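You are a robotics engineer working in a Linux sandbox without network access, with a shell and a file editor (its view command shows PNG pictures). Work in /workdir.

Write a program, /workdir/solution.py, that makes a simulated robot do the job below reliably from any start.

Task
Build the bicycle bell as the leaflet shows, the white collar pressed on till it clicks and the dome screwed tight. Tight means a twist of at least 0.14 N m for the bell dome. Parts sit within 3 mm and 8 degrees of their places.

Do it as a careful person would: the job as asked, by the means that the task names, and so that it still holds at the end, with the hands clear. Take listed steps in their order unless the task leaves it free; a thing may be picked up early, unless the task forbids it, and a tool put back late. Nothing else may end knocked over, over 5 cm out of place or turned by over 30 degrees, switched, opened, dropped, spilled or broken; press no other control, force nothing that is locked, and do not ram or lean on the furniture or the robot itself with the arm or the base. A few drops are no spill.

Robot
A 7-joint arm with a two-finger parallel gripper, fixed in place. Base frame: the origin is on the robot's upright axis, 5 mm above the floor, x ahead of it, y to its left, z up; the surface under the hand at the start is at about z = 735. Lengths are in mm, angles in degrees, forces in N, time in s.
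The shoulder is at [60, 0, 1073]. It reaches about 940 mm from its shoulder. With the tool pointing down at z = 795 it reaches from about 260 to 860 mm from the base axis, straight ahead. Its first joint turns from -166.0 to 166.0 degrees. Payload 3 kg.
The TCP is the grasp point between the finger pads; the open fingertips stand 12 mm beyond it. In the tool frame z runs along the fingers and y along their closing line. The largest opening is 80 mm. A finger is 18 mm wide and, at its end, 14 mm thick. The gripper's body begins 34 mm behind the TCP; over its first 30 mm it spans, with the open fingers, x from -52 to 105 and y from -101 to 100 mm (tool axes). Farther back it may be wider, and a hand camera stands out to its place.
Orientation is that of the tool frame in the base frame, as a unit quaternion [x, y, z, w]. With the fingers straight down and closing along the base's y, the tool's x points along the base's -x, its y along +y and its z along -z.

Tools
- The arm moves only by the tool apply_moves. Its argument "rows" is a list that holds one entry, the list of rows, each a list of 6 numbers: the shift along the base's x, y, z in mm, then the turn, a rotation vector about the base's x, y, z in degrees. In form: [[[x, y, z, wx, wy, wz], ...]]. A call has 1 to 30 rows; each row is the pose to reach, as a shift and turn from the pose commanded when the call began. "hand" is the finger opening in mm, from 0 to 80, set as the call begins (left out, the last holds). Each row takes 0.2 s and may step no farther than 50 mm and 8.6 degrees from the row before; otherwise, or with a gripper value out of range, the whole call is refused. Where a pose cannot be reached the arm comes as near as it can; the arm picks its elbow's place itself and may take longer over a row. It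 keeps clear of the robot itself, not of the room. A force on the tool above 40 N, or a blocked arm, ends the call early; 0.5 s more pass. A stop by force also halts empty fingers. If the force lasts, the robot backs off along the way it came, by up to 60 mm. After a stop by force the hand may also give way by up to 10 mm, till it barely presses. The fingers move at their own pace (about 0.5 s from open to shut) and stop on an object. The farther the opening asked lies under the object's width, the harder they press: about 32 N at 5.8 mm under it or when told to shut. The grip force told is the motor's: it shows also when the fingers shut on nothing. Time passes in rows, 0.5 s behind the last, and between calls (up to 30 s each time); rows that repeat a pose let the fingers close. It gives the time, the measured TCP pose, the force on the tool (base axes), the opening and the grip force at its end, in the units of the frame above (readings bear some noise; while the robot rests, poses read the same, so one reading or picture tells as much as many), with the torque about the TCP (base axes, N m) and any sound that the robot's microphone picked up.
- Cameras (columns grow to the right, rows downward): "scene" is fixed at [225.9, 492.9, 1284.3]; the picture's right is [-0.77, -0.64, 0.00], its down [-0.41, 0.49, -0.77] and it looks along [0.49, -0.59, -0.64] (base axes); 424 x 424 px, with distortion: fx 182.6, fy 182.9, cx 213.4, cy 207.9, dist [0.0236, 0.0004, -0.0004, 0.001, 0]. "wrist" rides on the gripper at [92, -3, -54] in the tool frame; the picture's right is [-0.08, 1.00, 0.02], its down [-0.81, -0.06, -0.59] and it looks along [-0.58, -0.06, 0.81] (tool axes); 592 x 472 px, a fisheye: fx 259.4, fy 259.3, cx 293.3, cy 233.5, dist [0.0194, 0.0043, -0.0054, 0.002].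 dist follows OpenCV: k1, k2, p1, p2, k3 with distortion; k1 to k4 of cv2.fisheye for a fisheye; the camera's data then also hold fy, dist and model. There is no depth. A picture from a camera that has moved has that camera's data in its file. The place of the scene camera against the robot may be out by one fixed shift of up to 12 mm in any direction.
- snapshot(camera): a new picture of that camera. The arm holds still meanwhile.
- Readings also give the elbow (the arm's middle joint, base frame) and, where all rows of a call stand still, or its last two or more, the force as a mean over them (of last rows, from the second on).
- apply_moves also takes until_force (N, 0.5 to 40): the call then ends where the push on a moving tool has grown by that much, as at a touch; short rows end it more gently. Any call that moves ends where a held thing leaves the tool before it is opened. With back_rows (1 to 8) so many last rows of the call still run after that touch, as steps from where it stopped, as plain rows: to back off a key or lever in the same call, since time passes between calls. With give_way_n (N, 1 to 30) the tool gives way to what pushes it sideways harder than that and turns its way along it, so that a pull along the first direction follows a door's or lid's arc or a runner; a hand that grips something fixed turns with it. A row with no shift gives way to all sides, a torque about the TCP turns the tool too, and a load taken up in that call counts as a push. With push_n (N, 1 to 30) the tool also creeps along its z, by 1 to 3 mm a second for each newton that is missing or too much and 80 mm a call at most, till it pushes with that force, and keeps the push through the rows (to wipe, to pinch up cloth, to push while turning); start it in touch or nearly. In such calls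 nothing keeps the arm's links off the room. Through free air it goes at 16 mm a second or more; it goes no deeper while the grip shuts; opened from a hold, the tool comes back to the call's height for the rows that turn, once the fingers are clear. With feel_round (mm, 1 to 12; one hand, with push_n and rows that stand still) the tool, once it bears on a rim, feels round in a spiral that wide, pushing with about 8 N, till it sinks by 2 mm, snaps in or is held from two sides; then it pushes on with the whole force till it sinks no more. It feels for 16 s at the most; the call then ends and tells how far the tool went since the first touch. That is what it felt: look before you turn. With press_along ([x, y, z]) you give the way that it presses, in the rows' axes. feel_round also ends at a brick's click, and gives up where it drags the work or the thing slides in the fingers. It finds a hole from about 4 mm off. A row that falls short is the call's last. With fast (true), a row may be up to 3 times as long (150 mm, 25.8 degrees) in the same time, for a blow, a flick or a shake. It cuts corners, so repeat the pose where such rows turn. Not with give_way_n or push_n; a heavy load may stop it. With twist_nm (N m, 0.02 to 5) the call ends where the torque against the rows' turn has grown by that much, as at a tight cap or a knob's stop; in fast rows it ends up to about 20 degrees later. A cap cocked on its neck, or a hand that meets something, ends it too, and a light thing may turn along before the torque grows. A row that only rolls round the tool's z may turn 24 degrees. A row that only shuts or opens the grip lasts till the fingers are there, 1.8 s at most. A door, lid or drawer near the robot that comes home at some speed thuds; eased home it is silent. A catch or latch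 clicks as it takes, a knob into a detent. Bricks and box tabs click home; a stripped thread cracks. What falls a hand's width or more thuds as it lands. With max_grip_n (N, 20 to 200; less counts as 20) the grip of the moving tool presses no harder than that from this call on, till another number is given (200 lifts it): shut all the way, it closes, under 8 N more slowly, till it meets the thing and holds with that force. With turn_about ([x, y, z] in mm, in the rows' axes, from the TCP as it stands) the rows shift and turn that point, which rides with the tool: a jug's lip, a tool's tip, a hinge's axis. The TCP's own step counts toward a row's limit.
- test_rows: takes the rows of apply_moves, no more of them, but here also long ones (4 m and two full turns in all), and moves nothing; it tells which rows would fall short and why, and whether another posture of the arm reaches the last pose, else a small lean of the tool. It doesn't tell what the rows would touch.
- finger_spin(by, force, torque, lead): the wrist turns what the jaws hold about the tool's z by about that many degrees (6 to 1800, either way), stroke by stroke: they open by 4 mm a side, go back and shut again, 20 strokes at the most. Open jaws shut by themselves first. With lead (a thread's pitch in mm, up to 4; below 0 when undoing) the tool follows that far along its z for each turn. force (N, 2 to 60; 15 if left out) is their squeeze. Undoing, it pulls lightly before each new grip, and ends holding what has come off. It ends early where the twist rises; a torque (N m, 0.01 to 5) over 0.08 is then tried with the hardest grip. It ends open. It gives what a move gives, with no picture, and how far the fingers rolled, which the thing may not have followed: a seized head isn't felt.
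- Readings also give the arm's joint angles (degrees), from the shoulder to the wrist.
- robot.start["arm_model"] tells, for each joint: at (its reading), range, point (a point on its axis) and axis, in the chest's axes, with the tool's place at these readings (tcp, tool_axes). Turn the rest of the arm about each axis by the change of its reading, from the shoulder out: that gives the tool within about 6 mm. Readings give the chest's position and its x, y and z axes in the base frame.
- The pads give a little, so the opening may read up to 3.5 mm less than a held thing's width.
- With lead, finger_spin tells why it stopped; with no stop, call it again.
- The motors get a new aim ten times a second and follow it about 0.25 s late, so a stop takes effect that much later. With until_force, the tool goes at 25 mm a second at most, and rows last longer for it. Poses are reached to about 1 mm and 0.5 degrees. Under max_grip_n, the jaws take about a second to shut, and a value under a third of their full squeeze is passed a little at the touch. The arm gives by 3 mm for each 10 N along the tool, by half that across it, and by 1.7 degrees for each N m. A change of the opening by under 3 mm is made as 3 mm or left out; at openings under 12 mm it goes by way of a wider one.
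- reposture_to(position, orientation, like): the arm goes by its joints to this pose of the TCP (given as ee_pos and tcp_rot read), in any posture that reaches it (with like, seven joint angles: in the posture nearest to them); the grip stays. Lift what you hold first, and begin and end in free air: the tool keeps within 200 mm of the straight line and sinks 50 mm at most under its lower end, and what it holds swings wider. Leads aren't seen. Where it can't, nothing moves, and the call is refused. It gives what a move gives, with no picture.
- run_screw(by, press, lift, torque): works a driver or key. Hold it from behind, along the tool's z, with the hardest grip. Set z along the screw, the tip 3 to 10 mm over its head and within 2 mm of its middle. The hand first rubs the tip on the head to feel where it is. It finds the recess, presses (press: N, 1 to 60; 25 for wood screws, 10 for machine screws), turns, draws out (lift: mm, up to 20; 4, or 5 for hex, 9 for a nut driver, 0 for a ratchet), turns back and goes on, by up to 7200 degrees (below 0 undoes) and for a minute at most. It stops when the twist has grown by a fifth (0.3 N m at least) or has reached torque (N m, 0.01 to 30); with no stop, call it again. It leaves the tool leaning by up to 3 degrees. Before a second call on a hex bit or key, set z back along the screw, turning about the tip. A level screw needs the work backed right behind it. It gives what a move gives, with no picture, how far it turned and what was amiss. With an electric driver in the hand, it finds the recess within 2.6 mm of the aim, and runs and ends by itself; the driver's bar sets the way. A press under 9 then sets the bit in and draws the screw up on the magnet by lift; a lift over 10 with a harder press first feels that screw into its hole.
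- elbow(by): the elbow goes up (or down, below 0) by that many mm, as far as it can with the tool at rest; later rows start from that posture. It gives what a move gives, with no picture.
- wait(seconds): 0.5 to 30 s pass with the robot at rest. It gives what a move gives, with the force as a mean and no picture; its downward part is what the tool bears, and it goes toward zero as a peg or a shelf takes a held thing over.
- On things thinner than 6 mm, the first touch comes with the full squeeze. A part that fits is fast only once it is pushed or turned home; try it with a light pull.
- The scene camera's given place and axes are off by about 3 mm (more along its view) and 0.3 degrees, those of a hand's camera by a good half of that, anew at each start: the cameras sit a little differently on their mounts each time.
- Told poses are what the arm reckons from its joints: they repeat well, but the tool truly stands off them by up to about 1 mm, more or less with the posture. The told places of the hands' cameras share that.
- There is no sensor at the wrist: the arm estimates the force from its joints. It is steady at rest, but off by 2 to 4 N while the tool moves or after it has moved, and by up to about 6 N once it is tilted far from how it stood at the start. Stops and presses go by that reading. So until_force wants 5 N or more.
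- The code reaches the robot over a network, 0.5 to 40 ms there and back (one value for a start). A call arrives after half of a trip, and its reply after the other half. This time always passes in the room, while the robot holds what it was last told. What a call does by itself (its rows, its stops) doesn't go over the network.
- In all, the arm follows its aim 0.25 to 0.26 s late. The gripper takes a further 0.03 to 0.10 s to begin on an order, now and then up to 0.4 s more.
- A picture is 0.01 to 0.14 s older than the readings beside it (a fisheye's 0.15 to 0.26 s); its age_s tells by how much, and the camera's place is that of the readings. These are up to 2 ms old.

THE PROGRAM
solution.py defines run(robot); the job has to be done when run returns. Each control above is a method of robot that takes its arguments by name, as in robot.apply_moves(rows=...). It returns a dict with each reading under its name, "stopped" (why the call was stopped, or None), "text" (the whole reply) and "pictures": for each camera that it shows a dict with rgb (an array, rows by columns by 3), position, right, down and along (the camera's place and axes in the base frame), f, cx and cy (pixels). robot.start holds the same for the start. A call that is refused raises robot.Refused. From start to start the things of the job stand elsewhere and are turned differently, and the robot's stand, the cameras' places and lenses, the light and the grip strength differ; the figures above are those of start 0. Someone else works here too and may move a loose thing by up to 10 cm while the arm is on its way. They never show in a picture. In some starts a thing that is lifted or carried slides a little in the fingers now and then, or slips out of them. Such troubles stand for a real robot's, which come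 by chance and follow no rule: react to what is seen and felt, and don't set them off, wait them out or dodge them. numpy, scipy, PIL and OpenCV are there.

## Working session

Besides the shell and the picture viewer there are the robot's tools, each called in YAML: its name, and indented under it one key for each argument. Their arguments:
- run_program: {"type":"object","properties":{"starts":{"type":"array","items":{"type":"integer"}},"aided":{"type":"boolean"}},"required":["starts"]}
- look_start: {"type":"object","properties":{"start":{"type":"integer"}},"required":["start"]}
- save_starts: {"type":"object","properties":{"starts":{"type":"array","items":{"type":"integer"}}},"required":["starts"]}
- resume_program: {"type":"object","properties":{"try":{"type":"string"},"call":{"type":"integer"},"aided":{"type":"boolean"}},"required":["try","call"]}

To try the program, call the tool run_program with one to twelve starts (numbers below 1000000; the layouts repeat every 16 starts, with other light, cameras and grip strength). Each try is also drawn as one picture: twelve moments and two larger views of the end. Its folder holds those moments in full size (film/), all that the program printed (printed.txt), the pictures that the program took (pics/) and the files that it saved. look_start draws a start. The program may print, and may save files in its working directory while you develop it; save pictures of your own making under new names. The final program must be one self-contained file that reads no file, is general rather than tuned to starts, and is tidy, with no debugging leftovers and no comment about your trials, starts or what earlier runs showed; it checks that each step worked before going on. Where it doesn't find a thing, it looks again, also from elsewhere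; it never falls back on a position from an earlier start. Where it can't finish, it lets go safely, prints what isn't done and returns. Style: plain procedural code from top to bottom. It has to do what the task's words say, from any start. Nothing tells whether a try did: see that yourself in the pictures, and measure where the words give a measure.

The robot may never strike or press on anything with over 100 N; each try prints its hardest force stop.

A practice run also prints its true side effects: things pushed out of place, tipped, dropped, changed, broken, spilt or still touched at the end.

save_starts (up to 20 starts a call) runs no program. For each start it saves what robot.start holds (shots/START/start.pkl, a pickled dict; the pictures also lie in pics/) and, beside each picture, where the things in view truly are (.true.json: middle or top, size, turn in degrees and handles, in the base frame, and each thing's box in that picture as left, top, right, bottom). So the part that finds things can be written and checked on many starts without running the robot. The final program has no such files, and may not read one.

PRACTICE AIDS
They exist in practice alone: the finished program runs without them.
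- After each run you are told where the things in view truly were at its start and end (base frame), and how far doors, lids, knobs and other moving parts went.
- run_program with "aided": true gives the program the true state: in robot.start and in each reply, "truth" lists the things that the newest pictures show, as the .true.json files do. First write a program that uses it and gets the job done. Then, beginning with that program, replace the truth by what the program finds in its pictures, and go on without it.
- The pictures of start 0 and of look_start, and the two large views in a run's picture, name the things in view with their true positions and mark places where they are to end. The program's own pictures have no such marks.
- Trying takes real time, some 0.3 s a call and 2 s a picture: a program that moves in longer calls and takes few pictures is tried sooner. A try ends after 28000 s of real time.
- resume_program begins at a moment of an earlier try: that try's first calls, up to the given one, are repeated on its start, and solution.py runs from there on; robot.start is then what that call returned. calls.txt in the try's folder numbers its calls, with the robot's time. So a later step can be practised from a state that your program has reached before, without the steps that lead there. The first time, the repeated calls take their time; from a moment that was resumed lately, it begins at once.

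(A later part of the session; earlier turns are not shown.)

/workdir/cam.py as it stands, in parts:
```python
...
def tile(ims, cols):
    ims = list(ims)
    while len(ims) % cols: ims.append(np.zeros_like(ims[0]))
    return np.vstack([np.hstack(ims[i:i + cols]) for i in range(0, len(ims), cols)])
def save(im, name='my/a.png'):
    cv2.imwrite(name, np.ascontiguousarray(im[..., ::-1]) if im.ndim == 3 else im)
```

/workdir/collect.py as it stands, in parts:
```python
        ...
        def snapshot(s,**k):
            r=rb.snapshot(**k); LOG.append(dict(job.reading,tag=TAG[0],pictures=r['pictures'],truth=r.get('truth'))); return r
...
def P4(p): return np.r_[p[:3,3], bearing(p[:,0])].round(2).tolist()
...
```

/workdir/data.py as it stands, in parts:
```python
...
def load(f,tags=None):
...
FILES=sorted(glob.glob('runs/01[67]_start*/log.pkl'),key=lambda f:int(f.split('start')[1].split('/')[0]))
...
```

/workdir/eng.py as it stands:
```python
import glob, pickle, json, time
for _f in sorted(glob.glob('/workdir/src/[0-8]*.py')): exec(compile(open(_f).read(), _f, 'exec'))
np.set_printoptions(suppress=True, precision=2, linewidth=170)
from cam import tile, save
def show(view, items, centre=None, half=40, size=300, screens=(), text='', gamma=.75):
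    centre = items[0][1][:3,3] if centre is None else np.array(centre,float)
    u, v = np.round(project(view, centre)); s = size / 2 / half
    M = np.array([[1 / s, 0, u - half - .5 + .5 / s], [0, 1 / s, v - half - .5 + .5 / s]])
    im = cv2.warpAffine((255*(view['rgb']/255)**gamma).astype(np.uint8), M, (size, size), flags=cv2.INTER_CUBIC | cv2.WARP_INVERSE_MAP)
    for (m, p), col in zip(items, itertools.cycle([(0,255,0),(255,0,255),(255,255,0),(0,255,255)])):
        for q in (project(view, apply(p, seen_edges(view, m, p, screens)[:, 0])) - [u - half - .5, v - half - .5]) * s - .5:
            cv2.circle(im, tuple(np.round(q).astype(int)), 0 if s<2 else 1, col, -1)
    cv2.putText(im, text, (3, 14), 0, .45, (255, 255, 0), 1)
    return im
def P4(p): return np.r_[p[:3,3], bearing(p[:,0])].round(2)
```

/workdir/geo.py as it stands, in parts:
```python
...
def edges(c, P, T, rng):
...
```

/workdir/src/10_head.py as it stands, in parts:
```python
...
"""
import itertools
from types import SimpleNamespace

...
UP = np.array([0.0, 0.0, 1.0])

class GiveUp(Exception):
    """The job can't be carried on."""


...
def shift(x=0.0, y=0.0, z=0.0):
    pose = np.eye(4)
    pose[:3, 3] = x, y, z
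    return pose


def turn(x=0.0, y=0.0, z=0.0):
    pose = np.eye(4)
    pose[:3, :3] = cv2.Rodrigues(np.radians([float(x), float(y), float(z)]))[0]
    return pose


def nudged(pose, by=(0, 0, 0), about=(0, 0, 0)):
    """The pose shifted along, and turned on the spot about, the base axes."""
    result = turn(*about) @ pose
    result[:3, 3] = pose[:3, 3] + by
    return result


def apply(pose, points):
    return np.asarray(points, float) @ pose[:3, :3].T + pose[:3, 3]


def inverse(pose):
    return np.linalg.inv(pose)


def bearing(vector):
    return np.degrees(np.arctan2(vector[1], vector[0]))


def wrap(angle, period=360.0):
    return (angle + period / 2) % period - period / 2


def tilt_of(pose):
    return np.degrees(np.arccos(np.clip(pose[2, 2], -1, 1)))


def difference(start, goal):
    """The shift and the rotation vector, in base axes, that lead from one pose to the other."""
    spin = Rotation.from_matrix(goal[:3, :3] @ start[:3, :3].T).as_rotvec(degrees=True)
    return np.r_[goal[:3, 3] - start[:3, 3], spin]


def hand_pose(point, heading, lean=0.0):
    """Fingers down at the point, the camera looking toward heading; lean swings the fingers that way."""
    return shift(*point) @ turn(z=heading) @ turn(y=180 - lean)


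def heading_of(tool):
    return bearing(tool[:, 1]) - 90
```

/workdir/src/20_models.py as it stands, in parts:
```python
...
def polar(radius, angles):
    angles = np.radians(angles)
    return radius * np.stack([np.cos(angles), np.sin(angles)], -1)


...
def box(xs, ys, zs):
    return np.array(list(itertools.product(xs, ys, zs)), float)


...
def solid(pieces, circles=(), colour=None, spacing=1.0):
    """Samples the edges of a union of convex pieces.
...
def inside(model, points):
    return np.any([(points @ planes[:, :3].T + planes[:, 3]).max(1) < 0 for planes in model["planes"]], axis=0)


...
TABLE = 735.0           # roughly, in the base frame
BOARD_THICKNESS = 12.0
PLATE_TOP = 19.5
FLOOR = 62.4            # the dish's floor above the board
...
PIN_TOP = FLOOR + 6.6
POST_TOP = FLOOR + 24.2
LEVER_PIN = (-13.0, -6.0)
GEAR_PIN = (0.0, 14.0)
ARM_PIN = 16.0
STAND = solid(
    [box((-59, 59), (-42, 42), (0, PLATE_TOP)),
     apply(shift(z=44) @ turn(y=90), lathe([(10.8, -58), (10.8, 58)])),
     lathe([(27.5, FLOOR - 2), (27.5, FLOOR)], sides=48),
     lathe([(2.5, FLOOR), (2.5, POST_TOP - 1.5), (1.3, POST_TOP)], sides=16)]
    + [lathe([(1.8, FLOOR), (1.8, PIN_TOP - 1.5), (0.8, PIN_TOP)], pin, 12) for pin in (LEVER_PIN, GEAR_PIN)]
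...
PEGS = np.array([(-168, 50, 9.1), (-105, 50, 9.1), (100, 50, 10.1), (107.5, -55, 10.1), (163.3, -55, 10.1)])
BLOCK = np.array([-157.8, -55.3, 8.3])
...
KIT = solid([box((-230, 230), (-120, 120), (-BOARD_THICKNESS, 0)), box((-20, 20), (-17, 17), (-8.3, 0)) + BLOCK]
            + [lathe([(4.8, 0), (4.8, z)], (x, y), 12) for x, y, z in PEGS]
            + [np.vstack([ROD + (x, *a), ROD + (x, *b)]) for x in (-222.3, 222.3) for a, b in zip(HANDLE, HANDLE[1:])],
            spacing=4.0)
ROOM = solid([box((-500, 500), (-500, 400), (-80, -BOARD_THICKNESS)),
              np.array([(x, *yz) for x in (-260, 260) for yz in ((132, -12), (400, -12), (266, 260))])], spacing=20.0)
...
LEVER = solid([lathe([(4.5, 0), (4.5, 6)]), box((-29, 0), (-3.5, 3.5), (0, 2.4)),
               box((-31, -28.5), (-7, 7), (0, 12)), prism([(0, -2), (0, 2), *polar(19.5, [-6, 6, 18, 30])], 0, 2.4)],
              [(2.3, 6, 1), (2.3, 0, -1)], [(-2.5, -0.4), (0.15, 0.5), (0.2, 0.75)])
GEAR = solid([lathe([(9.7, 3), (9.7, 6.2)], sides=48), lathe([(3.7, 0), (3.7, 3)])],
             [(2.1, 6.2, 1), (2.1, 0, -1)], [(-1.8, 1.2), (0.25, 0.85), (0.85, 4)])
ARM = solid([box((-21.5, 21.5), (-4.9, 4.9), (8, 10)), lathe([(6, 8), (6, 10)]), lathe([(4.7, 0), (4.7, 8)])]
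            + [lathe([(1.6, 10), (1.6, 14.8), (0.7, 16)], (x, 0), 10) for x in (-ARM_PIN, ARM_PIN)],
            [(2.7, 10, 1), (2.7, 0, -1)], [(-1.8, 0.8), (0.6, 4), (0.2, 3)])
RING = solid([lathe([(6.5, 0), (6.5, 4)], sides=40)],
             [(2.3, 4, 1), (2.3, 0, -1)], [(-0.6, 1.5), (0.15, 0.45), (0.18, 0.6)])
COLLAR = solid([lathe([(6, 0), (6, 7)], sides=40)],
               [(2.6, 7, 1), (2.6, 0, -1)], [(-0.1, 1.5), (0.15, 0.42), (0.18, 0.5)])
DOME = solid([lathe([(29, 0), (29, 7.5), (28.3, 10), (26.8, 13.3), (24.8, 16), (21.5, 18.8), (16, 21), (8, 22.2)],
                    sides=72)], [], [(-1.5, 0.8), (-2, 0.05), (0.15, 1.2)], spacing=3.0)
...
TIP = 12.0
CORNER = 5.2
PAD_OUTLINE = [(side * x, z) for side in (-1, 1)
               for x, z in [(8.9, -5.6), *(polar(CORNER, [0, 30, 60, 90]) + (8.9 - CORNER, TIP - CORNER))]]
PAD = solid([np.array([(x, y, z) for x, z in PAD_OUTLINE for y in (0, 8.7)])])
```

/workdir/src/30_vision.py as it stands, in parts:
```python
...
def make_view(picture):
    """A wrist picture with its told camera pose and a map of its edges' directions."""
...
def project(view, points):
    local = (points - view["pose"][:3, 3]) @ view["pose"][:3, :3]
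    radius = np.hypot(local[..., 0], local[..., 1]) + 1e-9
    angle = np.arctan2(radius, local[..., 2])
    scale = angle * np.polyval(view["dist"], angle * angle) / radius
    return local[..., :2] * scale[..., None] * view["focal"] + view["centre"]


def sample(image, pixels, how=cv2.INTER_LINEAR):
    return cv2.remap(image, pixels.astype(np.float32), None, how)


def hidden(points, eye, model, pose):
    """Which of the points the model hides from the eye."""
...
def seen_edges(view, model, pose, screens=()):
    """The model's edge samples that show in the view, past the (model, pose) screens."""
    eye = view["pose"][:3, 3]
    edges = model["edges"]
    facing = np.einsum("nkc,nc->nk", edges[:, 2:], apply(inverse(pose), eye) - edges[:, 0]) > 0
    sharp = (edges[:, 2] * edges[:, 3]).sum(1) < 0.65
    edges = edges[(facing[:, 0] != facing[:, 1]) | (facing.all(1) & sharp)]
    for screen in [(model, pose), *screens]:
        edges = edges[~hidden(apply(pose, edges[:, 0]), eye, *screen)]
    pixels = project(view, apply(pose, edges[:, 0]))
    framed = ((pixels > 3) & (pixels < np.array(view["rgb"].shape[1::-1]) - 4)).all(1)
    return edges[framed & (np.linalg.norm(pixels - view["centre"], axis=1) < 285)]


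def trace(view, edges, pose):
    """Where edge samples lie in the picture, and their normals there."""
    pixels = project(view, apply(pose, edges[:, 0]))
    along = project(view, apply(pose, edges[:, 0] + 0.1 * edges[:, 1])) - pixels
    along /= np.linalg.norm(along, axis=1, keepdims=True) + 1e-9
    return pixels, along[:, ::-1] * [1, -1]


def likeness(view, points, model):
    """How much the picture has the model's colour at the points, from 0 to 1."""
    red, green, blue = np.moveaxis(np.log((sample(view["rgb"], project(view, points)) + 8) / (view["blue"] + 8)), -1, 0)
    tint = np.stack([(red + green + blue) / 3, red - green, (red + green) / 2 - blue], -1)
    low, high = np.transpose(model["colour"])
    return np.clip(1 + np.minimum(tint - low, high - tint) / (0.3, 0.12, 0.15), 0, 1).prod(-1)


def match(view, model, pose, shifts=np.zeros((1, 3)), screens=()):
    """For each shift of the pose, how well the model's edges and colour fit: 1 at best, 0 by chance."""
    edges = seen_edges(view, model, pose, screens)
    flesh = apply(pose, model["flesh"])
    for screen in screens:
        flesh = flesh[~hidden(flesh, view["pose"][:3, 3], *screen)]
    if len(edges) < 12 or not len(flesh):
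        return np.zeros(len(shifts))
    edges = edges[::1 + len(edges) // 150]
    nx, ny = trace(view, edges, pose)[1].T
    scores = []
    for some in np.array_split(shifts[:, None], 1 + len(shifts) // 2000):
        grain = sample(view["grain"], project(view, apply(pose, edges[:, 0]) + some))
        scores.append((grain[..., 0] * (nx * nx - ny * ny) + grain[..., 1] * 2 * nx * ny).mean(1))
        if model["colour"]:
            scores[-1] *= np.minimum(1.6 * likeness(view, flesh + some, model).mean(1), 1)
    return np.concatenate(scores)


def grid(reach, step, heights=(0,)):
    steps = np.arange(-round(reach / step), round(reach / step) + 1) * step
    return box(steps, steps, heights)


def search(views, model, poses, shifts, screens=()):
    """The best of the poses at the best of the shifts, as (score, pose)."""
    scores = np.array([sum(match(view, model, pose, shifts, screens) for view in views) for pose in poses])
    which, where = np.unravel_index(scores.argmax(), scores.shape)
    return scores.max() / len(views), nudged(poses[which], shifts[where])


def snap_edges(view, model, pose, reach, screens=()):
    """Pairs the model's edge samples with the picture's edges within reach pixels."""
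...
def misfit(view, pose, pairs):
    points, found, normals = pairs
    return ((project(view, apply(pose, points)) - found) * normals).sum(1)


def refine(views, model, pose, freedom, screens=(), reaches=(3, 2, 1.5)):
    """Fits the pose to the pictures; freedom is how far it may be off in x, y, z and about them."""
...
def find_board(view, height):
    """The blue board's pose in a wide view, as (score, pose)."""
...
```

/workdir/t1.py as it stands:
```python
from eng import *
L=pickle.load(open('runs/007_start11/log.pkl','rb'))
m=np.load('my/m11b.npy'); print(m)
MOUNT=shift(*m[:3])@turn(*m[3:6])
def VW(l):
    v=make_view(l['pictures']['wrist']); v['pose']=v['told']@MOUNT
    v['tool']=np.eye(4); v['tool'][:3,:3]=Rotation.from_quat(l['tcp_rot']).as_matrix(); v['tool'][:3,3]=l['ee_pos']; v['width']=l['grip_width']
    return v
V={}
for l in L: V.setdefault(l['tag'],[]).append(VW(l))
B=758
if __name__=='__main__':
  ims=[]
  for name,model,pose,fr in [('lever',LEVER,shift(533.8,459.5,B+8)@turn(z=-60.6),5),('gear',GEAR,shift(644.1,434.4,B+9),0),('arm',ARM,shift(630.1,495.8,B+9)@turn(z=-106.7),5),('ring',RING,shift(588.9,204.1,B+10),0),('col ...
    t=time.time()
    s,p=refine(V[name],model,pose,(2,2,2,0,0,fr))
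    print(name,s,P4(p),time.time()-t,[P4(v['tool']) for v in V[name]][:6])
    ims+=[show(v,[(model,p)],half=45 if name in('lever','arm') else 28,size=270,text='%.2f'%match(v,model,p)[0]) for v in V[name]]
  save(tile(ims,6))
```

```bash
cd /workdir && python3 - <<'E'
s=open('src/30_vision.py').read()
s=s.replace('''    red, green, blue = np.moveaxis(np.log((sample(view["rgb"], project(view, points)) + 8) / (view["blue"] + 8)), -1, 0)
''','''    pixels = project(view, points)
    red, green, blue = np.moveaxis(np.log((sample(view["rgb"], pixels) + 8) / (view["blue"] + 8)), -1, 0)
''').replace("(0.3, 0.12, 0.15), 0, 1).prod(-1)","(0.3, 0.12, 0.15), 0, 1).prod(-1) * framed(view, pixels)")
a=s.index('    pixels = project(view, apply(pose, edges[:, 0]))\n    framed'); b=s.index('def trace')
s=s[:a]+'    return edges[framed(view, project(view, apply(pose, edges[:, 0])))]\n\n\n'+s[b:]
s=s.replace('def sample(','''def framed(view, pixels):
    within = ((pixels > 3) & (pixels < np.array(view["rgb"].shape[1::-1]) - 4)).all(-1)
    return within & (np.linalg.norm(pixels - view["centre"], axis=-1) < 285)


def sample(''')
open('src/30_vision.py','w').write(s)
s=open('src/20_models.py').read().replace("(-2.5, -0.4)","(-2, -0.4)")
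open('src/20_models.py','w').write(s)
s=open('src/10_head.py').read().replace("import itertools\n","import functools\nimport itertools\n").replace('''class GiveUp''','''class Mishap(Exception):
    """A step went wrong, and can be tried again."""


class GiveUp''')
open('src/10_head.py','w').write(s)
E
cat > src/25_parts.py <<'E'
@functools.lru_cache
def hand_model(width, spread, margin):
    """The hand as it opens from width by spread, grown by the margin everywhere but at the fingertips."""
    out, room = spread / 2 + margin, 2 * margin
    pad = np.array([(x + margin * np.sign(x), y, z) for x, z in PAD_OUTLINE for y in (0, 14 + out)])
    shank = np.vstack([box((-9 - margin, 9 + margin), (8, 16 + out), [-5]),
                       box((-10.5 - margin, 10.5 + margin), (12, 27 + out), (-22, -34))])
    fingers = [(piece + (0, width / 2, 0)) * (1, side, 1) for piece in (pad, shank) for side in (-1, 1)]
    body = box((-52 - room, 32 + room), (-101 - room, 101 + room), (-120, room - 34))
    camera = box((70, 106 + room), (-25, 25), (-75, room - 34))
    return solid([*fingers, body, camera] if margin else fingers, spacing=10.0)


def list_parts():
    """The parts in the leaflet's order.

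    seat: its place on the stand. entry: how far above the seat its bore meets the pin.
    period: the turn after which it looks the same (0 if round). rests: the ways it can lie.
    grips: (x and z of the gripped point, the hand's heading, width, how far the fingertips go below the point).
    heading: the hand's best heading over the stand.
    """
    def part(name, model, seat, pin_top, period, heading, rests, grips):
        return SimpleNamespace(name=name, model=model, seat=seat, entry=pin_top - seat[2, 3], period=period,
                               heading=heading, rests=[turn(), *rests], grips=grips, pose=None, done=False)

    return [
        part("lever", LEVER, shift(*LEVER_PIN, FLOOR) @ turn(z=61), PIN_TOP, 360, 61,
             [turn(y=169), turn(x=90) @ turn(z=-5), turn(x=-90) @ turn(z=-3)],
             [(-4, 4.2, 0, 9, 2.2), (-5.7, 2, 90, 50.5, 4)]),
        part("gear", GEAR, shift(*GEAR_PIN, FLOOR), PIN_TOP, 0, 90,
             [turn(x=180), turn(x=90)], [(0, 4.6, 0, 19.5, 2.8)]),
        part("striker arm", ARM, shift(z=FLOOR), POST_TOP, 180, 90,
             [turn(x=81), turn(x=132)], [(0, 9, 90, 43, 4.5), (0, 9, 0, 12, 3)]),
        *[part(f"{side} ring", RING, shift(x, 0, FLOOR + 10), FLOOR + 16, 0, 180, [turn(x=90)], [(0, 2, 0, 13, 4)])
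          for side, x in (("left", -ARM_PIN), ("right", ARM_PIN))],
        part("collar", COLLAR, shift(z=FLOOR + 10), POST_TOP, 0, 180, [turn(x=90)], [(0, 3.5, 0, 12, 2.9)]),
        part("dome", DOME, shift(z=FLOOR + 8), FLOOR + 12, 0, 105, [turn(x=180)], [(0, 5, 0, 58, 3.8)])]


E
cat > src/45_plan.py <<'E'
# ---------------------------------------------------------------- choosing where the hand goes

def obstacles(job, but=None):
    parts = [(part.model, part.pose) for part in job.parts if part.pose is not None and part is not but]
    return [(STAND, job.stand), (KIT, job.board), (ROOM, job.board), *parts]


def collides(model, pose, others):
    for other, place in others:
        relative = inverse(pose) @ place
        if (inside(model, apply(relative, other["edges"][:, 0])).any()
                or inside(other, apply(inverse(relative), model["corners"])).any()):
            return True
    return False


def reachable(tool):
    flange = apply(tool, (0, 0, -207)) - SHOULDER
    across = flange - flange @ tool[:3, 2] * tool[:3, 2]
    return np.linalg.norm(flange - 88 * across / np.linalg.norm(across)) < 711 and -110 < wrist_turn(tool) < 200


def viewpoints(job, point, others):
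    """Up to two places of the hand that give close, unhindered views of the point from different sides."""
    places = []
    for height, side, ahead in itertools.product((50, 75, 100, 130), (30, -30, 90, -90, 0, 60, -60, 120, 150), (35, 0)):
        tool = shift(*point) @ turn(z=bearing(point) + side) @ hand_pose((ahead, 0, height), 0)
        eye = apply(tool, EYE)
        if (all(abs(wrist_turn(tool) - wrist_turn(place)) > 45 for place in places) and reachable(tool)
                and not collides(hand_model(60, 0, 4), tool, others)
                and not any(hidden(point + grid(5, 5, [6]), eye, *other).mean() > 0.3 for other in others[:2])):
            places.append(tool)
        if len(places) == 2:
            break
    return places


def lean_of(tool):
    """The lean about the closing line: above 0 with the camera's side low."""
    return np.degrees(np.arctan2(-tool[2, 0], -tool[2, 2]))


def plan_pick(job, part):
    """The best grip that the hand can reach and has room for, as (tool pose, width)."""
    floor = apply(part.pose, part.model["corners"])[:, 2].min()
    target = wrist_turn(job.stand @ hand_pose((0, 0, 0), part.heading))
    choices = []
    for rank, (x, z, heading, width, depth) in enumerate(part.grips):
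        point = apply(part.pose, (x, 0, z))
        tips = sorted({point[2] - depth, max(point[2] - depth, floor + 0.8)})
        for spin, lean in itertools.product(range(0, 360, 180 if part.period else 10), LEANS):
            closing = (part.pose @ turn(z=heading + spin))[:3, 1]
            if abs(closing[2]) > 0.3:
                continue
            corner = (8.9 - CORNER) * np.clip(lean / 30, -1, 1)
            for (shallow, tip), margin in itertools.product(enumerate(tips), (3, 1)):
                tool = (shift(*point[:2], tip + CORNER) @ turn(z=bearing(closing) - 90)
                        @ turn(x=np.degrees(closing[2])) @ turn(y=180 - lean) @ shift(-corner, 0, CORNER - TIP))
                slant = lean_of(inverse(part.pose) @ tool)
                cost = (3 * abs(slant - np.clip(slant, min(LEANS), max(LEANS))) + abs(lean) + 100 * abs(closing[2])
                        + 0.03 * abs(wrist_turn(tool) - target) + 20 * rank + 5 * shallow - 3 * margin)
                choices.append((cost, tool, width, margin))
    others = obstacles(job, part)
    for _, tool, width, margin in sorted(choices, key=lambda choice: choice[0]):
        if reachable(tool) and not any(collides(hand_model(width, SPREAD, margin), nudged(tool, height * UP), others)
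                                       for height in (-0.5, 12, 25, 45)):
            return tool, width
    raise GiveUp(f"the {part.name} lies where the hand can't take it")


def way_out(job, part, tool, width):
    """The least sideways shift after which the held part can be lifted straight up."""
    others = obstacles(job, part)
    for length, direction in [(0, 0), *itertools.product((12, 24, 36), range(0, 360, 30))]:
        aside = job.board[:3, :2] @ polar(length, direction)
        path = [aside * share + 3 * UP for share in (0.3, 0.7, 1)] + [aside + up * UP for up in (10, 20, 30, 40)]
        roomy = part.pose @ np.diag([1.08, 1.08, 1, 1])
        if not any(collides(part.model, nudged(roomy if by[2] > 3 else part.pose, by), others)
                   or length and collides(hand_model(width, 0, 1), nudged(tool, by), others) for by in path):
            return aside
    return np.zeros(3)


def plan_place(job, part):
    """The tool pose that seats the held part and how far above it the fingers must let go; None if there is none."""
    tools = [part.seat @ turn(z=spin) @ inverse(job.hold) for spin in range(0, 360, part.period or 5)]
    others = obstacles(job, part)
    for tool in sorted(tools, key=lambda tool: abs(wrap(heading_of(tool) - part.heading))):
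        tool = job.stand @ tool
        if reachable(tool) and tilt_of(tool) > 150:
            for short in np.arange(0, part.entry - 2.2, 0.5):
                if not collides(hand_model(job.width, 5, 0.5), nudged(tool, short * UP), others):
                    return tool, short
    return None


def plan_set_down(job, part):
    """A tool pose that puts the held part on a free spot of the board, as nearly upright as the hand allows."""
    others = obstacles(job, part)
    wanted = np.clip(lean_of(inverse(job.hold)), min(LEANS), max(LEANS))
    for lean, x, heading in itertools.product(np.linspace(wanted, 0, 8), (-70, 45, -30), (90, 180, 0, 135, 45, 270)):
        tool = job.board @ hand_pose((x, -88, 50), heading, lean)
        fingers = apply(tool, hand_model(job.width, 0, 0)["corners"])
        lowest = np.vstack([apply(tool @ job.hold, part.model["corners"]), fingers])[:, 2].min()
        tool = nudged(tool, (job.board[2, 3] + 0.8 - lowest) * UP)
        if reachable(tool) and not any(collides(model, nudged(pose, height * UP), others) for height in (0, 20, 40)
                                       for model, pose in ((hand_model(job.width, SPREAD, 1), tool),
                                                           (part.model, tool @ job.hold))):
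            return tool
    raise GiveUp(f"there is no room to put the {part.name} down")


E
cat > src/40_motion.py <<'E'
# ---------------------------------------------------------------- moving

SHOULDER = np.array([60.0, 0.0, 1073.0])
EYE = (88, 0, -52)                      # the wrist camera, roughly, in tool axes
SPREAD = 9                              # how much wider than a part the fingers open
LEANS = (0, 7, -7, 14, -14, 22, -22, -32, -41)


def note(job, reading):
    """Keeps the reading; raises Mishap if a held part is gone or the move was stopped."""
    job.reading = reading
    job.tool = shift(*reading["ee_pos"])
    job.tool[:3, :3] = Rotation.from_quat(reading["tcp_rot"]).as_matrix()
    stopped = reading["stopped"] or ""
    if job.hold is not None and ("left the tool" in stopped or reading["grip_width"] < 0.85 * job.width - 3):
        job.hold = None
        raise Mishap("it left the fingers")
    if stopped:
        raise Mishap(stopped)
    return reading


def step(job, change, hold=0, pace=5.3, **options):
    """Shifts and turns the tool with a gentle start and end; hold rows of rest follow."""
    change = np.asarray(change, float)
    length, angle = np.linalg.norm(change[:3]), np.linalg.norm(change[3:])
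    count = int(np.ceil(max(1, length / 30, angle / pace, np.sqrt(length / 3))))
    if count + hold > 30:
        step(job, change / 2, **options)
        return step(job, change / 2, hold, **options)
    shares = np.r_[(1 - np.cos(np.linspace(0, np.pi, count + 1)[1:])) / 2, np.ones(hold)]
    return note(job, job.robot.apply_moves(rows=[np.outer(shares, change).tolist()], **options))


def lift(job, height, hold=0):
    return step(job, [0, 0, height, 0, 0, 0], hold)


def set_fingers(job, opening):
    return step(job, np.zeros(6), hold=2 if opening else 6, hand=opening, max_grip_n=30)["grip_width"]


def wrist_turn(tool):
    """The heading against the arm's plane, counted within the last joint's travel."""
    return wrap(heading_of(tool) - bearing(tool[:, 3]) - 45) + 45


def move(job, goal, hold=0, **options):
    swing = wrist_turn(goal) - wrist_turn(job.tool)
    if abs(swing) > 130:
        step(job, [0, 0, 0, 0, 0, swing - np.sign(swing) * 110], **options)
    return step(job, difference(job.tool, goal), hold, **options)


def aloft(job, tool):
    """The pose raised to where the hand and what it holds pass over everything on the board."""
    return nudged(tool, max(job.board[2, 3] + POST_TOP + 18 + TIP - tool[2, 3], 0) * UP)


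def travel(job, goal, **options):
    """Goes up, across and down to the goal; the options apply to the way across."""
    if aloft(job, job.tool)[2, 3] > job.tool[2, 3] + 2:
        move(job, aloft(job, job.tool))
    move(job, aloft(job, goal), **options)
    if aloft(job, goal)[2, 3] > goal[2, 3] + 2:
        move(job, goal)


def align(job, goal, slack=0.7):
    """Moves, then works off what the joints' stickiness left over; slack is allowed in height."""
    move(job, goal, hold=4)
    for attempt in range(8):
        rest = difference(job.tool, goal)
        if np.hypot(*rest[:2]) < 0.3 + 0.04 * attempt and abs(rest[2]) < slack:
            break
        step(job, 0.8 * rest, hold=3)


def lower(job, level):
    """Sinks to the level in small steps, or till something holds the tool up; returns the height left."""
    aim, free = job.tool[2, 3], job.reading["force"][2]
    while job.tool[2, 3] > level + 0.5:
        sink = min(1.1, job.tool[2, 3] - level)
        push = lift(job, -sink, hold=1)["force"][2] - free
        aim -= sink
        lag = job.tool[2, 3] - aim
        if lag > 3.2 or lag > 1.8 and push > 5:
            left = job.tool[2, 3] - level
            lift(job, lag - 0.5, hold=1)
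            return left
    return 0.0


def look(job):
    """A wrist view, taken once the arm has come to rest."""
    note(job, job.robot.wait(seconds=1.0))
    view = make_view(job.robot.snapshot(camera="wrist")["pictures"]["wrist"])
    view.update(pose=view["told"] @ job.mount, blue=job.blue)
    return view


E
cat > src/50_survey.py <<'E'
# ---------------------------------------------------------------- finding the work

def look_at_board(job, across=0, heading=90):
    travel(job, job.board @ shift(x=across) @ turn(z=heading) @ hand_pose((-40, 0, 210), 0), hand=80)
    return look(job)


def look_at_stand(job, heading=90):
    travel(job, job.stand @ turn(z=heading) @ hand_pose((20, 0, POST_TOP + 40), 0), hand=60)
    return look(job)


def find_stand(job, view):
    """Finds the stand in a wide view: near its last pose, or else anywhere on the board."""
    for yaws, shifts in (((-3, 0, 3), grid(15, 1.2, (-8, 0, 8))), (range(-42, 43, 6), grid(120, 2))):
        rough = search([view], STAND, [job.stand @ turn(z=yaw) for yaw in yaws], shifts)[1]
        score, pose = refine([view], STAND, rough, (3, 3, 6, 0, 0, 3))
        if score > 0.3:
            return pose
    raise GiveUp("the stand with the bell's base wasn't found")


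def survey(job):
    """Finds the board, looking round if need be, the stand on it and, roughly, the parts."""
    for around in (None, 0, 40, -40, 80, -80, 120, -120):
        if around is not None:
            move(job, hand_pose([*polar(500, around / 2), TABLE + 340], around / 2), hand=80)
            move(job, hand_pose([*polar(500, around), TABLE + 340], around))
        score, job.board = find_board(look(job), TABLE + BOARD_THICKNESS)
        if score > 0.3:
            view = look_at_board(job)
            score, job.board = find_board(view, job.board[2, 3])
        if score > 0.4:
            break
    else:
        raise GiveUp("the board with the parts wasn't found")
    job.stand = job.board @ shift(y=10)
    job.stand = find_stand(job, view)
    views = calibrate(job)
    view["pose"] = view["told"] @ job.mount
    job.board[2, 3] = job.stand[2, 3]
    job.board = search([view], KIT, [job.board], grid(10, 1))[1]
    job.board = refine([view, *views], KIT, job.board, (2, 2, 0, 0, 0, 1), [(STAND, job.stand)])[1]
    bare = apply(job.board, box(range(-120, 120, 8), range(-110, -50, 8), [0]))
    job.blue = view["blue"] = np.median(sample(view["rgb"], project(view, bare[None]))[0], axis=0)
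    for part in job.parts:
        part.pose = next(iter(sightings(job, view, part)), None)


def calibrate(job):
    """Views the stand and the fingers from several sides; solves for the stand's pose and the camera's true seat."""
    views, sights = [], []
    for heading in (90, 10, 160, 230):
        view = look_at_stand(job, heading)
        views.append(view)
        rough = search([view], STAND, [job.stand], grid(10, 0.7, (-6, -3, 0, 3, 6)))[1]
        pose = refine([view], STAND, rough, (2, 2, 3, 0, 0, 2))[1]
        job.stand[2, 3] = pose[2, 3]
        sights.append((view, STAND, None, pose))
        for side in (0, 180):
            pad = job.tool @ turn(z=side) @ shift(y=job.reading["grip_width"] / 2)
            rough = search([view], PAD, [pad], grid(8, 0.5))[1]
            sights.append((view, PAD, pad, refine([view], PAD, rough, (2, 2, 2, 0, 0, 0))[1]))

    def settle(change):
        job.mount = shift(*change[:3]) @ turn(*change[3:6])
        for view in views:
            view["pose"] = view["told"] @ job.mount
        job.stand = nudged(pose, change[6:9], change[9] * UP)
        return [job.stand if fixed is None else fixed for _, _, fixed, _ in sights]

    def residuals(change):
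        return np.concatenate([0.3 * change[:3], 3 * change[3:6]] + [
            misfit(sight[0], placed, pair) for sight, placed, pair in zip(sights, settle(change), pairs)])

    change, places = np.zeros(10), [sight[3] for sight in sights]
    for reach in (2, 2, 1.5):
        pairs = [snap_edges(view, model, placed, reach) for (view, model, *_), placed in zip(sights, places)]
        change = least_squares(residuals, change, loss="soft_l1", f_scale=0.3).x
        places = settle(change)
    if np.mean([match(view, STAND, job.stand) for view in views]) < 0.3:
        raise GiveUp("the views of the stand don't agree")
    return views


def track_stand(job, view, screens):
    """Follows the stand, which is loose; False if it isn't near where it was."""
    screens = [*screens, *[(part.model, part.pose) for part in job.parts if part.done]]
    rough = search([view], STAND, [job.stand @ turn(z=yaw) for yaw in (-3, 0, 3)], grid(5, 0.7), screens)[1]
    score, pose = refine([view], STAND, rough, (1, 1, 0, 0, 0, 2), screens, reaches=(2, 1.5))
    if score > 0.27:
        move_stand(job, pose)
    return score > 0.27


def move_stand(job, pose):
    for part in job.parts:
        if part.done:
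            part.pose = pose @ inverse(job.stand) @ part.pose
    job.stand = pose


def view_of_stand(job, screens=()):
    """A close view of the stand, which is looked for anew if it has been moved."""
    for heading in (90, 130, 50):
        view = look_at_stand(job, heading)
        if track_stand(job, view, [(model, job.stand @ seat) for model, seat in screens]):
            return view
        pose = find_stand(job, look_at_board(job))
        move_stand(job, nudged(pose, (job.stand[2, 3] - pose[2, 3]) * UP))
    raise GiveUp("the stand can't be made out")


E
cat > src/55_locate.py <<'E'
def lying(part, rest, yaw, spot):
    """The part's pose with its middle over the spot, resting at the spot's height."""
    pose = turn(z=yaw) @ rest
    corners = apply(pose, part.model["corners"])
    return nudged(pose, spot - [*(corners.min(0) + corners.max(0))[:2] / 2, corners[:, 2].min()])


def supports(job, eye, point):
    """Where the line of sight through the point passes over faces that a part can lie on, the highest first."""
    faces = [(job.stand @ shift(z=FLOOR), (24, 24), 5), (job.stand @ shift(z=PLATE_TOP), (59, 42), 6),
             (job.board @ shift(*BLOCK), (20, 17), 18), (job.board, (230, 120), 25),
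             (job.board @ shift(z=-BOARD_THICKNESS), (900, 900), 0)]
    for face, half, doubt in faces:
        spot = eye + (point - eye) * (eye[2] - face[2, 3] - 5) / (eye[2] - point[2]) - 5 * UP
        beyond = (np.abs(apply(inverse(face), spot)[:2]) - half).max()
        if beyond < doubt:
            yield spot
        if beyond < -doubt:
            return


def identify(job, views, part, point, reach):
    """The part's best fitting pose within reach of the line of sight through the point, as (score, pose)."""
    eye = views[0]["pose"][:3, 3]
    shifts = grid(reach, 1.6 * np.linalg.norm(point - eye) / views[0]["focal"][0])
    guesses = [(spot, rest, shifts, 0.0 if rest is part.rests[0] else -0.05)
               for spot in supports(job, eye, point) for rest in part.rests]
    if part.model not in (LEVER, DOME):
        guesses += [(peg, part.rests[0], grid(1.5, 0.75), 0.12) for peg in apply(job.board, PEGS)
                    if np.linalg.norm(peg - point) < reach + 12]
    fits = [(0.0, shift(*point))]
    for spot, rest, shifts, bonus in guesses:
        period = part.period if abs(rest[2, 2]) > 0.999 else 360
        poses = [lying(part, rest, yaw, spot) for yaw in range(0, period or 1, 8 if part.period else 20)]
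        rough = search(views, part.model, poses, shifts, detail=40)[1]
        score, pose = refine(views, part.model, rough, (2, 2, 0, 0, 0, 8 * bool(period)))
        flesh = apply(pose, part.model["flesh"])
        if all(inside(model, apply(inverse(place), flesh)).mean() < 0.15 for model, place in obstacles(job, part)):
            fits.append((score + bonus * (score > 0.3), pose))
    return max(fits, key=lambda fit: fit[0])


def sightings(job, view, part):
    """The poses at which the part may show in a wide view, the likeliest first."""
    cell = 1.5
    xs, ys = np.arange(-390, 390, cell), np.arange(-280, 150, cell)
    ground = apply(job.board, box(xs, ys, [12]).reshape(len(xs), -1, 3))
    share = likeness(view, ground, part.model)
    size = np.ptp(part.model["corners"], axis=0)
    blur = min(size[:2]) / 4 / cell
    blobs = cv2.GaussianBlur(share, (0, 0), blur) - cv2.GaussianBlur(share, (0, 0), 3 * blur)
    peaks = (blobs == cv2.dilate(blobs, np.ones((13, 13)))) & (blobs > max(0.05, 0.4 * blobs.max()))
    points = ground[peaks][np.argsort(-blobs[peaks])]
    eye = view["pose"][:3, 3]
    for other in obstacles(job, part)[3:]:
        points = points[~hidden(points + 0.2 * (points - eye), eye, *other)]
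    fits = [identify(job, [view], part, point, 2 + size.max() / 3) for point in points[:14 if size.max() < 15 else 4]]
    return [pose for score, pose in sorted(fits, key=lambda fit: -fit[0]) if score > 0.3]


def middle(part, pose):
    return apply(pose, part.model["flesh"]).mean(0)


def guesses(job, part):
    """Rough poses of the part: where it was last seen, then what looks from ever other places turn up."""
    if part.pose is not None:
        yield part.pose
    for across, heading in ((0, 90), (130, 150), (-130, 30), (150, 90), (-150, 90)):
        yield from sightings(job, look_at_board(job, across, heading), part)[:3]


def locate(job, part):
    """Finds the part and measures its pose from two sides; returns the views."""
    for guess in guesses(job, part):
        views = []
        for place in viewpoints(job, middle(part, guess), obstacles(job)):
            travel(job, place, hand=60)
            views.append(look(job))
        if not views:
            continue
        score, pose = identify(job, views, part, middle(part, guess), 5 + np.ptp(part.model["corners"][:, 0]) / 6)
        free_score, free = refine(views, part.model, pose, (3, 3, 3, 15, 15, 8 * bool(part.period)), reaches=(5, 4, 3, 2))
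        if free_score > score + 0.1:
            score, pose = free_score, free
        if score > 0.42:
            part.pose = pose
            return views
        part.pose = None
    raise GiveUp(f"the {part.name} wasn't found")


E
sed -i 's/if part.model not in (LEVER, DOME):/if part.name not in ("lever", "dome"):/' src/55_locate.py
python3 - <<'E'
s=open('/workdir/src/30_vision.py').read()
s=s.replace("shifts=np.zeros((1, 3)), screens=()):","shifts=np.zeros((1, 3)), screens=(), detail=150):").replace("    edges = edges[::1 + len(edges) // 150]\n","    edges, flesh = edges[::1 + len(edges) // detail], flesh[::1 + 3 * len(flesh) // detail]\n")
s=s.replace("def search(views, model, poses, shifts, screens=()):","def search(views, model, poses, shifts, screens=(), detail=150):").replace("match(view, model, pose, shifts, screens) for","match(view, model, pose, shifts, screens, detail) for")
open('/workdir/src/30_vision.py','w').write(s)
s=open('/workdir/src/55_locate.py').read()
s=s.replace("    guesses = [(spot","    cases = [(spot").replace("               for spot in supports","             for spot in supports").replace("        guesses += [(peg","        cases += [(peg").replace("                    if np.linalg.norm(peg","                  if np.linalg.norm(peg").replace("bonus in guesses:","bonus in cases:")
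open('/workdir/src/55_locate.py','w').write(s)
E
cat > t8.py <<'E'
from data import *
import sys
for f in FILES[int(sys.argv[1])::2]:
    o=load(f); job=SimpleNamespace(board=o['board'],stand=o['stand'],parts=list_parts(),hold=None); v=o['V']['survey'][-1]
    b=search([v],KIT,[nudged(o['board0'],UP*(o['board'][2,3]-o['board0'][2,3]))],grid(10,1))[1]
    s,b=refine([v,*o['V']['cal']],KIT,b,(2,2,0,0,0,1),[(STAND,job.stand)]); t=time.time()
    row=[]
    for part in job.parts:
        part.pose=next(iter(sightings(job,v,part)),None)
        row.append('None' if part.pose is None else '%s t%d'%(P4(inverse(job.board)@part.pose).round().astype(int)[:3+(part.period>0)].tolist(),tilt_of(part.pose)))
    print(o['n'],'kit %.2f'%s,P4(inverse(job.board)@b),'%.1fs'%(time.time()-t),*row)
E
(python3 t8.py 0 > my/o0.txt & python3 t8.py 1 > my/o1.txt; wait); sort -n my/o0.txt my/o1.txt
```

```text
0 kit 0.57 [ 0.36 -0.99  0.    0.12] 6.7s [-153, -54, 8, 17] t0 [-105, 48, 9] t0 [-167, 48, 9, -104] t0 [163, -56, 10] t0 [101, 50, 10] t0 [106, -57, 10] t0 [207, 81, 0] t0
1 kit 0.54 [ 0.84 -0.95  0.    0.8 ] 5.7s [-169, -56, 8, -79] t0 [-105, 50, 9] t0 [-167, 49, 9, -166] t0 [164, -54, 10] t0 [102, 53, 10] t0 [106, -56, 10] t0 [179, 0, 0] t0
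2 kit 0.65 [-0.25 -0.46  0.    0.02] 5.8s [-180, -49, 8, 144] t0 [-105, 49, 9] t0 [-168, 49, 9, -164] t0 [101, 51, 10] t0 [162, -56, 10] t0 [106, -57, 10] t0 [177, -4, 0] t0
3 kit 0.66 [ 0.64 -0.4   0.    0.14] 7.1s [-153, -53, 8, 17] t0 [-104, 49, 9] t0 [-167, 48, 9, -122] t0 [102, 52, 10] t0 [164, -55, 10] t0 [107, -56, 10] t0 [189, -3, 0] t0
4 kit 0.65 [ 0.26 -0.32  0.    0.05] 6.2s [-174, -58, 8, 173] t0 [-105, 49, 9] t0 [-168, 49, 9, -141] t0 [102, 51, 10] t0 [163, -56, 10] t0 [106, -56, 10] t0 [174, 55, 0] t0
5 kit 0.62 [-0.51  0.5   0.    0.11] 7.2s [-153, -52, 8, 16] t0 [-106, 51, 9] t0 [-168, 49, 9, -153] t0 [162, -54, 10] t0 [101, 53, 10] t0 [104, -56, 10] t0 [154, 20, 0] t0
6 kit 0.57 [ 0.2  -0.93  0.   -0.05] 6.9s [-394, -27, -12, 45] t0 [-105, 49, 9] t0 [-167, 48, 9, 79] t0 [101, 50, 10] t0 [163, -56, 10] t0 [107, -57, 10] t0 [206, 87, 0] t0
7 kit 0.64 [ 0.4  -0.61  0.    0.05] 6.8s [-154, -53, 8, 16] t0 [-105, 49, 9] t0 [-168, 49, 9, 174] t0 [101, 50, 10] t0 [163, -56, 10] t0 [106, -57, 10] t0 [205, 7, 0] t0
8 kit 0.63 [-0.14 -0.36  0.    0.02] 7.5s [-174, -40, 8, 146] t0 [-105, 49, 9] t0 [-168, 49, 9, 99] t0 [162, -56, 10] t0 [101, 51, 10] t0 [105, -57, 10] t0 [171, 2, 0] t0
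9 kit 0.65 [ 0.49 -0.38  0.    0.09] 6.9s [-153, -53, 8, 17] t0 [-105, 49, 9] t0 [-168, 49, 9, 66] t0 [102, 52, 10] t0 [164, -55, 10] t0 [107, -56, 10] t0 [186, -6, 0] t0
10 kit 0.69 [ 0.17 -0.4   0.    0.03] 8.0s [-145, -48, 8, -111] t0 [-105, 50, 9] t0 [-168, 49, 9, 129] t0 [101, 51, 10] t0 [163, -55, 10] t0 [106, -56, 10] t0 [151, 60, 0] t0
12 kit 0.62 [-0.22 -0.18  0.    0.1 ] 7.0s [-150, -39, 8, 101] t0 [-106, 50, 9] t0 [-168, 49, 9, -142] t0 [162, -55, 10] t0 [101, 51, 10] t0 [105, -56, 10] t0 [237, 88, -12] t0
13 kit 0.67 [ 0.02 -0.02  0.    0.09] 6.9s [-151, -39, 8, 77] t0 [-105, 50, 9] t0 [-168, 50, 9, -148] t0 [101, 52, 10] t0 [162, -55, 10] t0 [106, -57, 10] t0 [155, 71, 0] t0
14 kit 0.67 [ 0.54 -0.32  0.    0.07] 6.2s [-160, -68, 8, -137] t0 [-105, 49, 9] t0 [-166, 48, 9, 79] t0 [164, -55, 10] t0 [102, 51, 10] t0 [106, -57, 10] t0 [155, 67, 0] t0
```

```bash
cd /workdir && cat > t9.py <<'E'
from data import *
for f in FILES:
    o=load(f); B=o['board']; v=o['V']['survey'][-1]; row=[]
    for views in ([v],None):
      for peg,k in zip(PEGS[2:],('collar','ring','ring')):
        vs=views or o['V'][k]
        sc=[refine(vs,m,search(vs,m,[B@shift(*peg)],grid(2,.5))[1],(2,2,0,0,0,0))[0] for m in (COLLAR,RING)]
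        row.append('%.2f/%.2f'%tuple(sc))
    print(o['n'],*row)
    if o['n']==6: 
        print(project(v,apply(B,[-394,-27,-12])),v['centre']); save(tile([show(v,[(LEVER,B@shift(-394,-27,-12)@turn(z=45))],half=60,size=400)],1))
E
python3 t9.py
```

```text
0 0.53/0.67 0.46/0.58 0.61/0.72 0.86/0.87 0.63/0.65 0.32/0.53
1 0.56/0.76 0.54/0.59 0.65/0.83 0.86/0.87 0.49/0.59 0.63/0.66
2 0.70/0.82 0.70/0.80 0.64/0.82 0.93/0.92 0.72/0.74 0.66/0.69
3 0.67/0.75 0.50/0.60 0.64/0.74 0.83/0.84 0.62/0.69 0.56/0.60
4 0.68/0.73 0.66/0.68 0.61/0.71 0.91/0.88 0.56/0.58 0.56/0.65
5 0.76/0.86 0.53/0.62 0.69/0.87 0.90/0.92 0.65/0.72 0.71/0.72
6 0.64/0.80 0.48/0.45 0.56/0.67 0.88/0.88 0.70/0.70 0.55/0.57
[566.88 186.58] [302.7 234.9]
7 0.84/0.83 0.63/0.68 0.66/0.74 0.91/0.89 0.73/0.76 0.69/0.75
8 0.74/0.84 0.64/0.72 0.63/0.84 0.94/0.94 0.72/0.79 0.72/0.77
9 0.67/0.82 0.54/0.62 0.63/0.78 0.91/0.92 0.55/0.59 0.40/0.60
10 0.82/0.88 0.70/0.75 0.66/0.77 0.94/0.92 0.77/0.79 0.66/0.73
12 0.61/0.77 0.61/0.74 0.67/0.85 0.92/0.93 0.76/0.78 0.69/0.74
13 0.85/0.89 0.54/0.54 0.68/0.66 0.94/0.93 0.68/0.73 0.53/0.61
14 0.71/0.83 0.58/0.67 0.64/0.85 0.90/0.90 0.63/0.62 0.60/0.66
```

View /workdir/my/a.png

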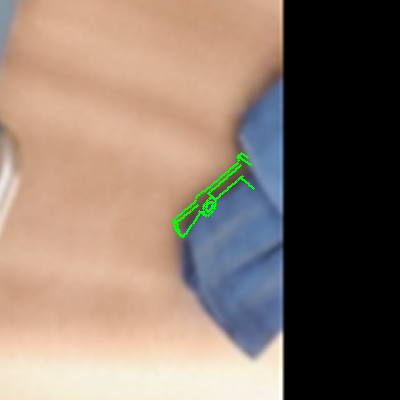

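```bash
cd /workdir && cat > t9.py <<'E'
from data import *
def snug(view,model,pose):
    pairs=snap_edges(view,model,pose,2); w=np.linalg.norm(pairs[2],axis=1)+1e-6
    return (np.minimum(w*3,1)*np.exp(-(misfit(view,pose,pairs)/w/.7)**2)).mean()
for f in FILES:
    o=load(f); B=o['board']; v=o['V']['survey'][-1]; row=[]
    for views in ([v],None):
      for peg,k in zip(PEGS[2:],('collar','ring','ring')):
        vs=views or o['V'][k]
        sc=[snug(vs[0],m,refine(vs,m,search(vs,m,[B@shift(*peg)],grid(2,.5))[1],(2,2,0,0,0,0))[1]) for m in (COLLAR,RING)]
        row.append('%.2f/%.2f'%tuple(sc))
    print(o['n'],*row)
from t1 import V
for v in V['ring']+V['collar']: v['blue']=np.array([90,115,135.])
for k,p in (('ring',(588.9,204.1,768.2)),('ring',(601.5,149.5,768.2)),('collar',(689.8,234.3,768.2))):
  for ij in ((1,3),(3,4),(0,2)):
    vs=[V[k][i] for i in ij]
    print(k,[(lambda s,q:(round(float(s),2),round(float(np.mean([snug(v,m,q) for v in vs])),2)))(*refine(vs,m,search(vs,m,[shift(*p)],grid(2,.5))[1],(2,2,0,0,0,0))) for m in (COLLAR,RING)])
E
python3 t9.py
```

```text
0 0.71/0.76 0.51/0.62 0.62/0.73 0.74/0.70 0.50/0.63 0.61/0.66
1 0.56/0.69 0.65/0.68 0.50/0.71 0.73/0.73 0.52/0.62 0.46/0.66
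2 0.78/0.79 0.59/0.68 0.59/0.73 0.79/0.67 0.52/0.73 0.50/0.72
3 0.79/0.74 0.57/0.66 0.68/0.75 0.68/0.67 0.50/0.79 0.57/0.70
4 0.87/0.73 0.62/0.66 0.64/0.75 0.77/0.60 0.60/0.72 0.52/0.76
5 0.62/0.78 0.63/0.61 0.42/0.67 0.63/0.74 0.51/0.63 0.57/0.70
6 0.70/0.75 0.62/0.60 0.61/0.74 0.68/0.69 0.53/0.68 0.55/0.66
7 0.83/0.69 0.61/0.71 0.69/0.83 0.78/0.55 0.57/0.79 0.55/0.73
8 0.74/0.82 0.60/0.66 0.55/0.73 0.78/0.66 0.55/0.71 0.49/0.75
9 0.59/0.72 0.62/0.65 0.49/0.72 0.66/0.74 0.54/0.58 0.53/0.61
10 0.72/0.75 0.63/0.69 0.68/0.72 0.82/0.61 0.57/0.76 0.56/0.63
12 0.59/0.76 0.59/0.75 0.43/0.69 0.65/0.76 0.51/0.62 0.47/0.66
13 0.77/0.73 0.70/0.72 0.72/0.75 0.82/0.63 0.56/0.75 0.66/0.73
14 0.69/0.82 0.62/0.67 0.49/0.72 0.66/0.73 0.56/0.66 0.60/0.69
[  0.07   2.39  -1.95  -0.11  -0.05  -0.11 689.82 234.33 775.22 601.41 149.69 771.78 628.61 322.88 824.38  27.47]
ring [(0.58, 0.41), (0.71, 0.6)]
ring [(0.59, 0.38), (0.76, 0.64)]
ring [(0.49, 0.47), (0.75, 0.65)]
ring [(0.44, 0.44), (0.71, 0.65)]
ring [(0.53, 0.42), (0.74, 0.66)]
ring [(0.54, 0.5), (0.73, 0.63)]
collar [(0.88, 0.77), (0.71, 0.37)]
collar [(0.89, 0.77), (0.64, 0.41)]
collar [(0.91, 0.72), (0.71, 0.42)]
```

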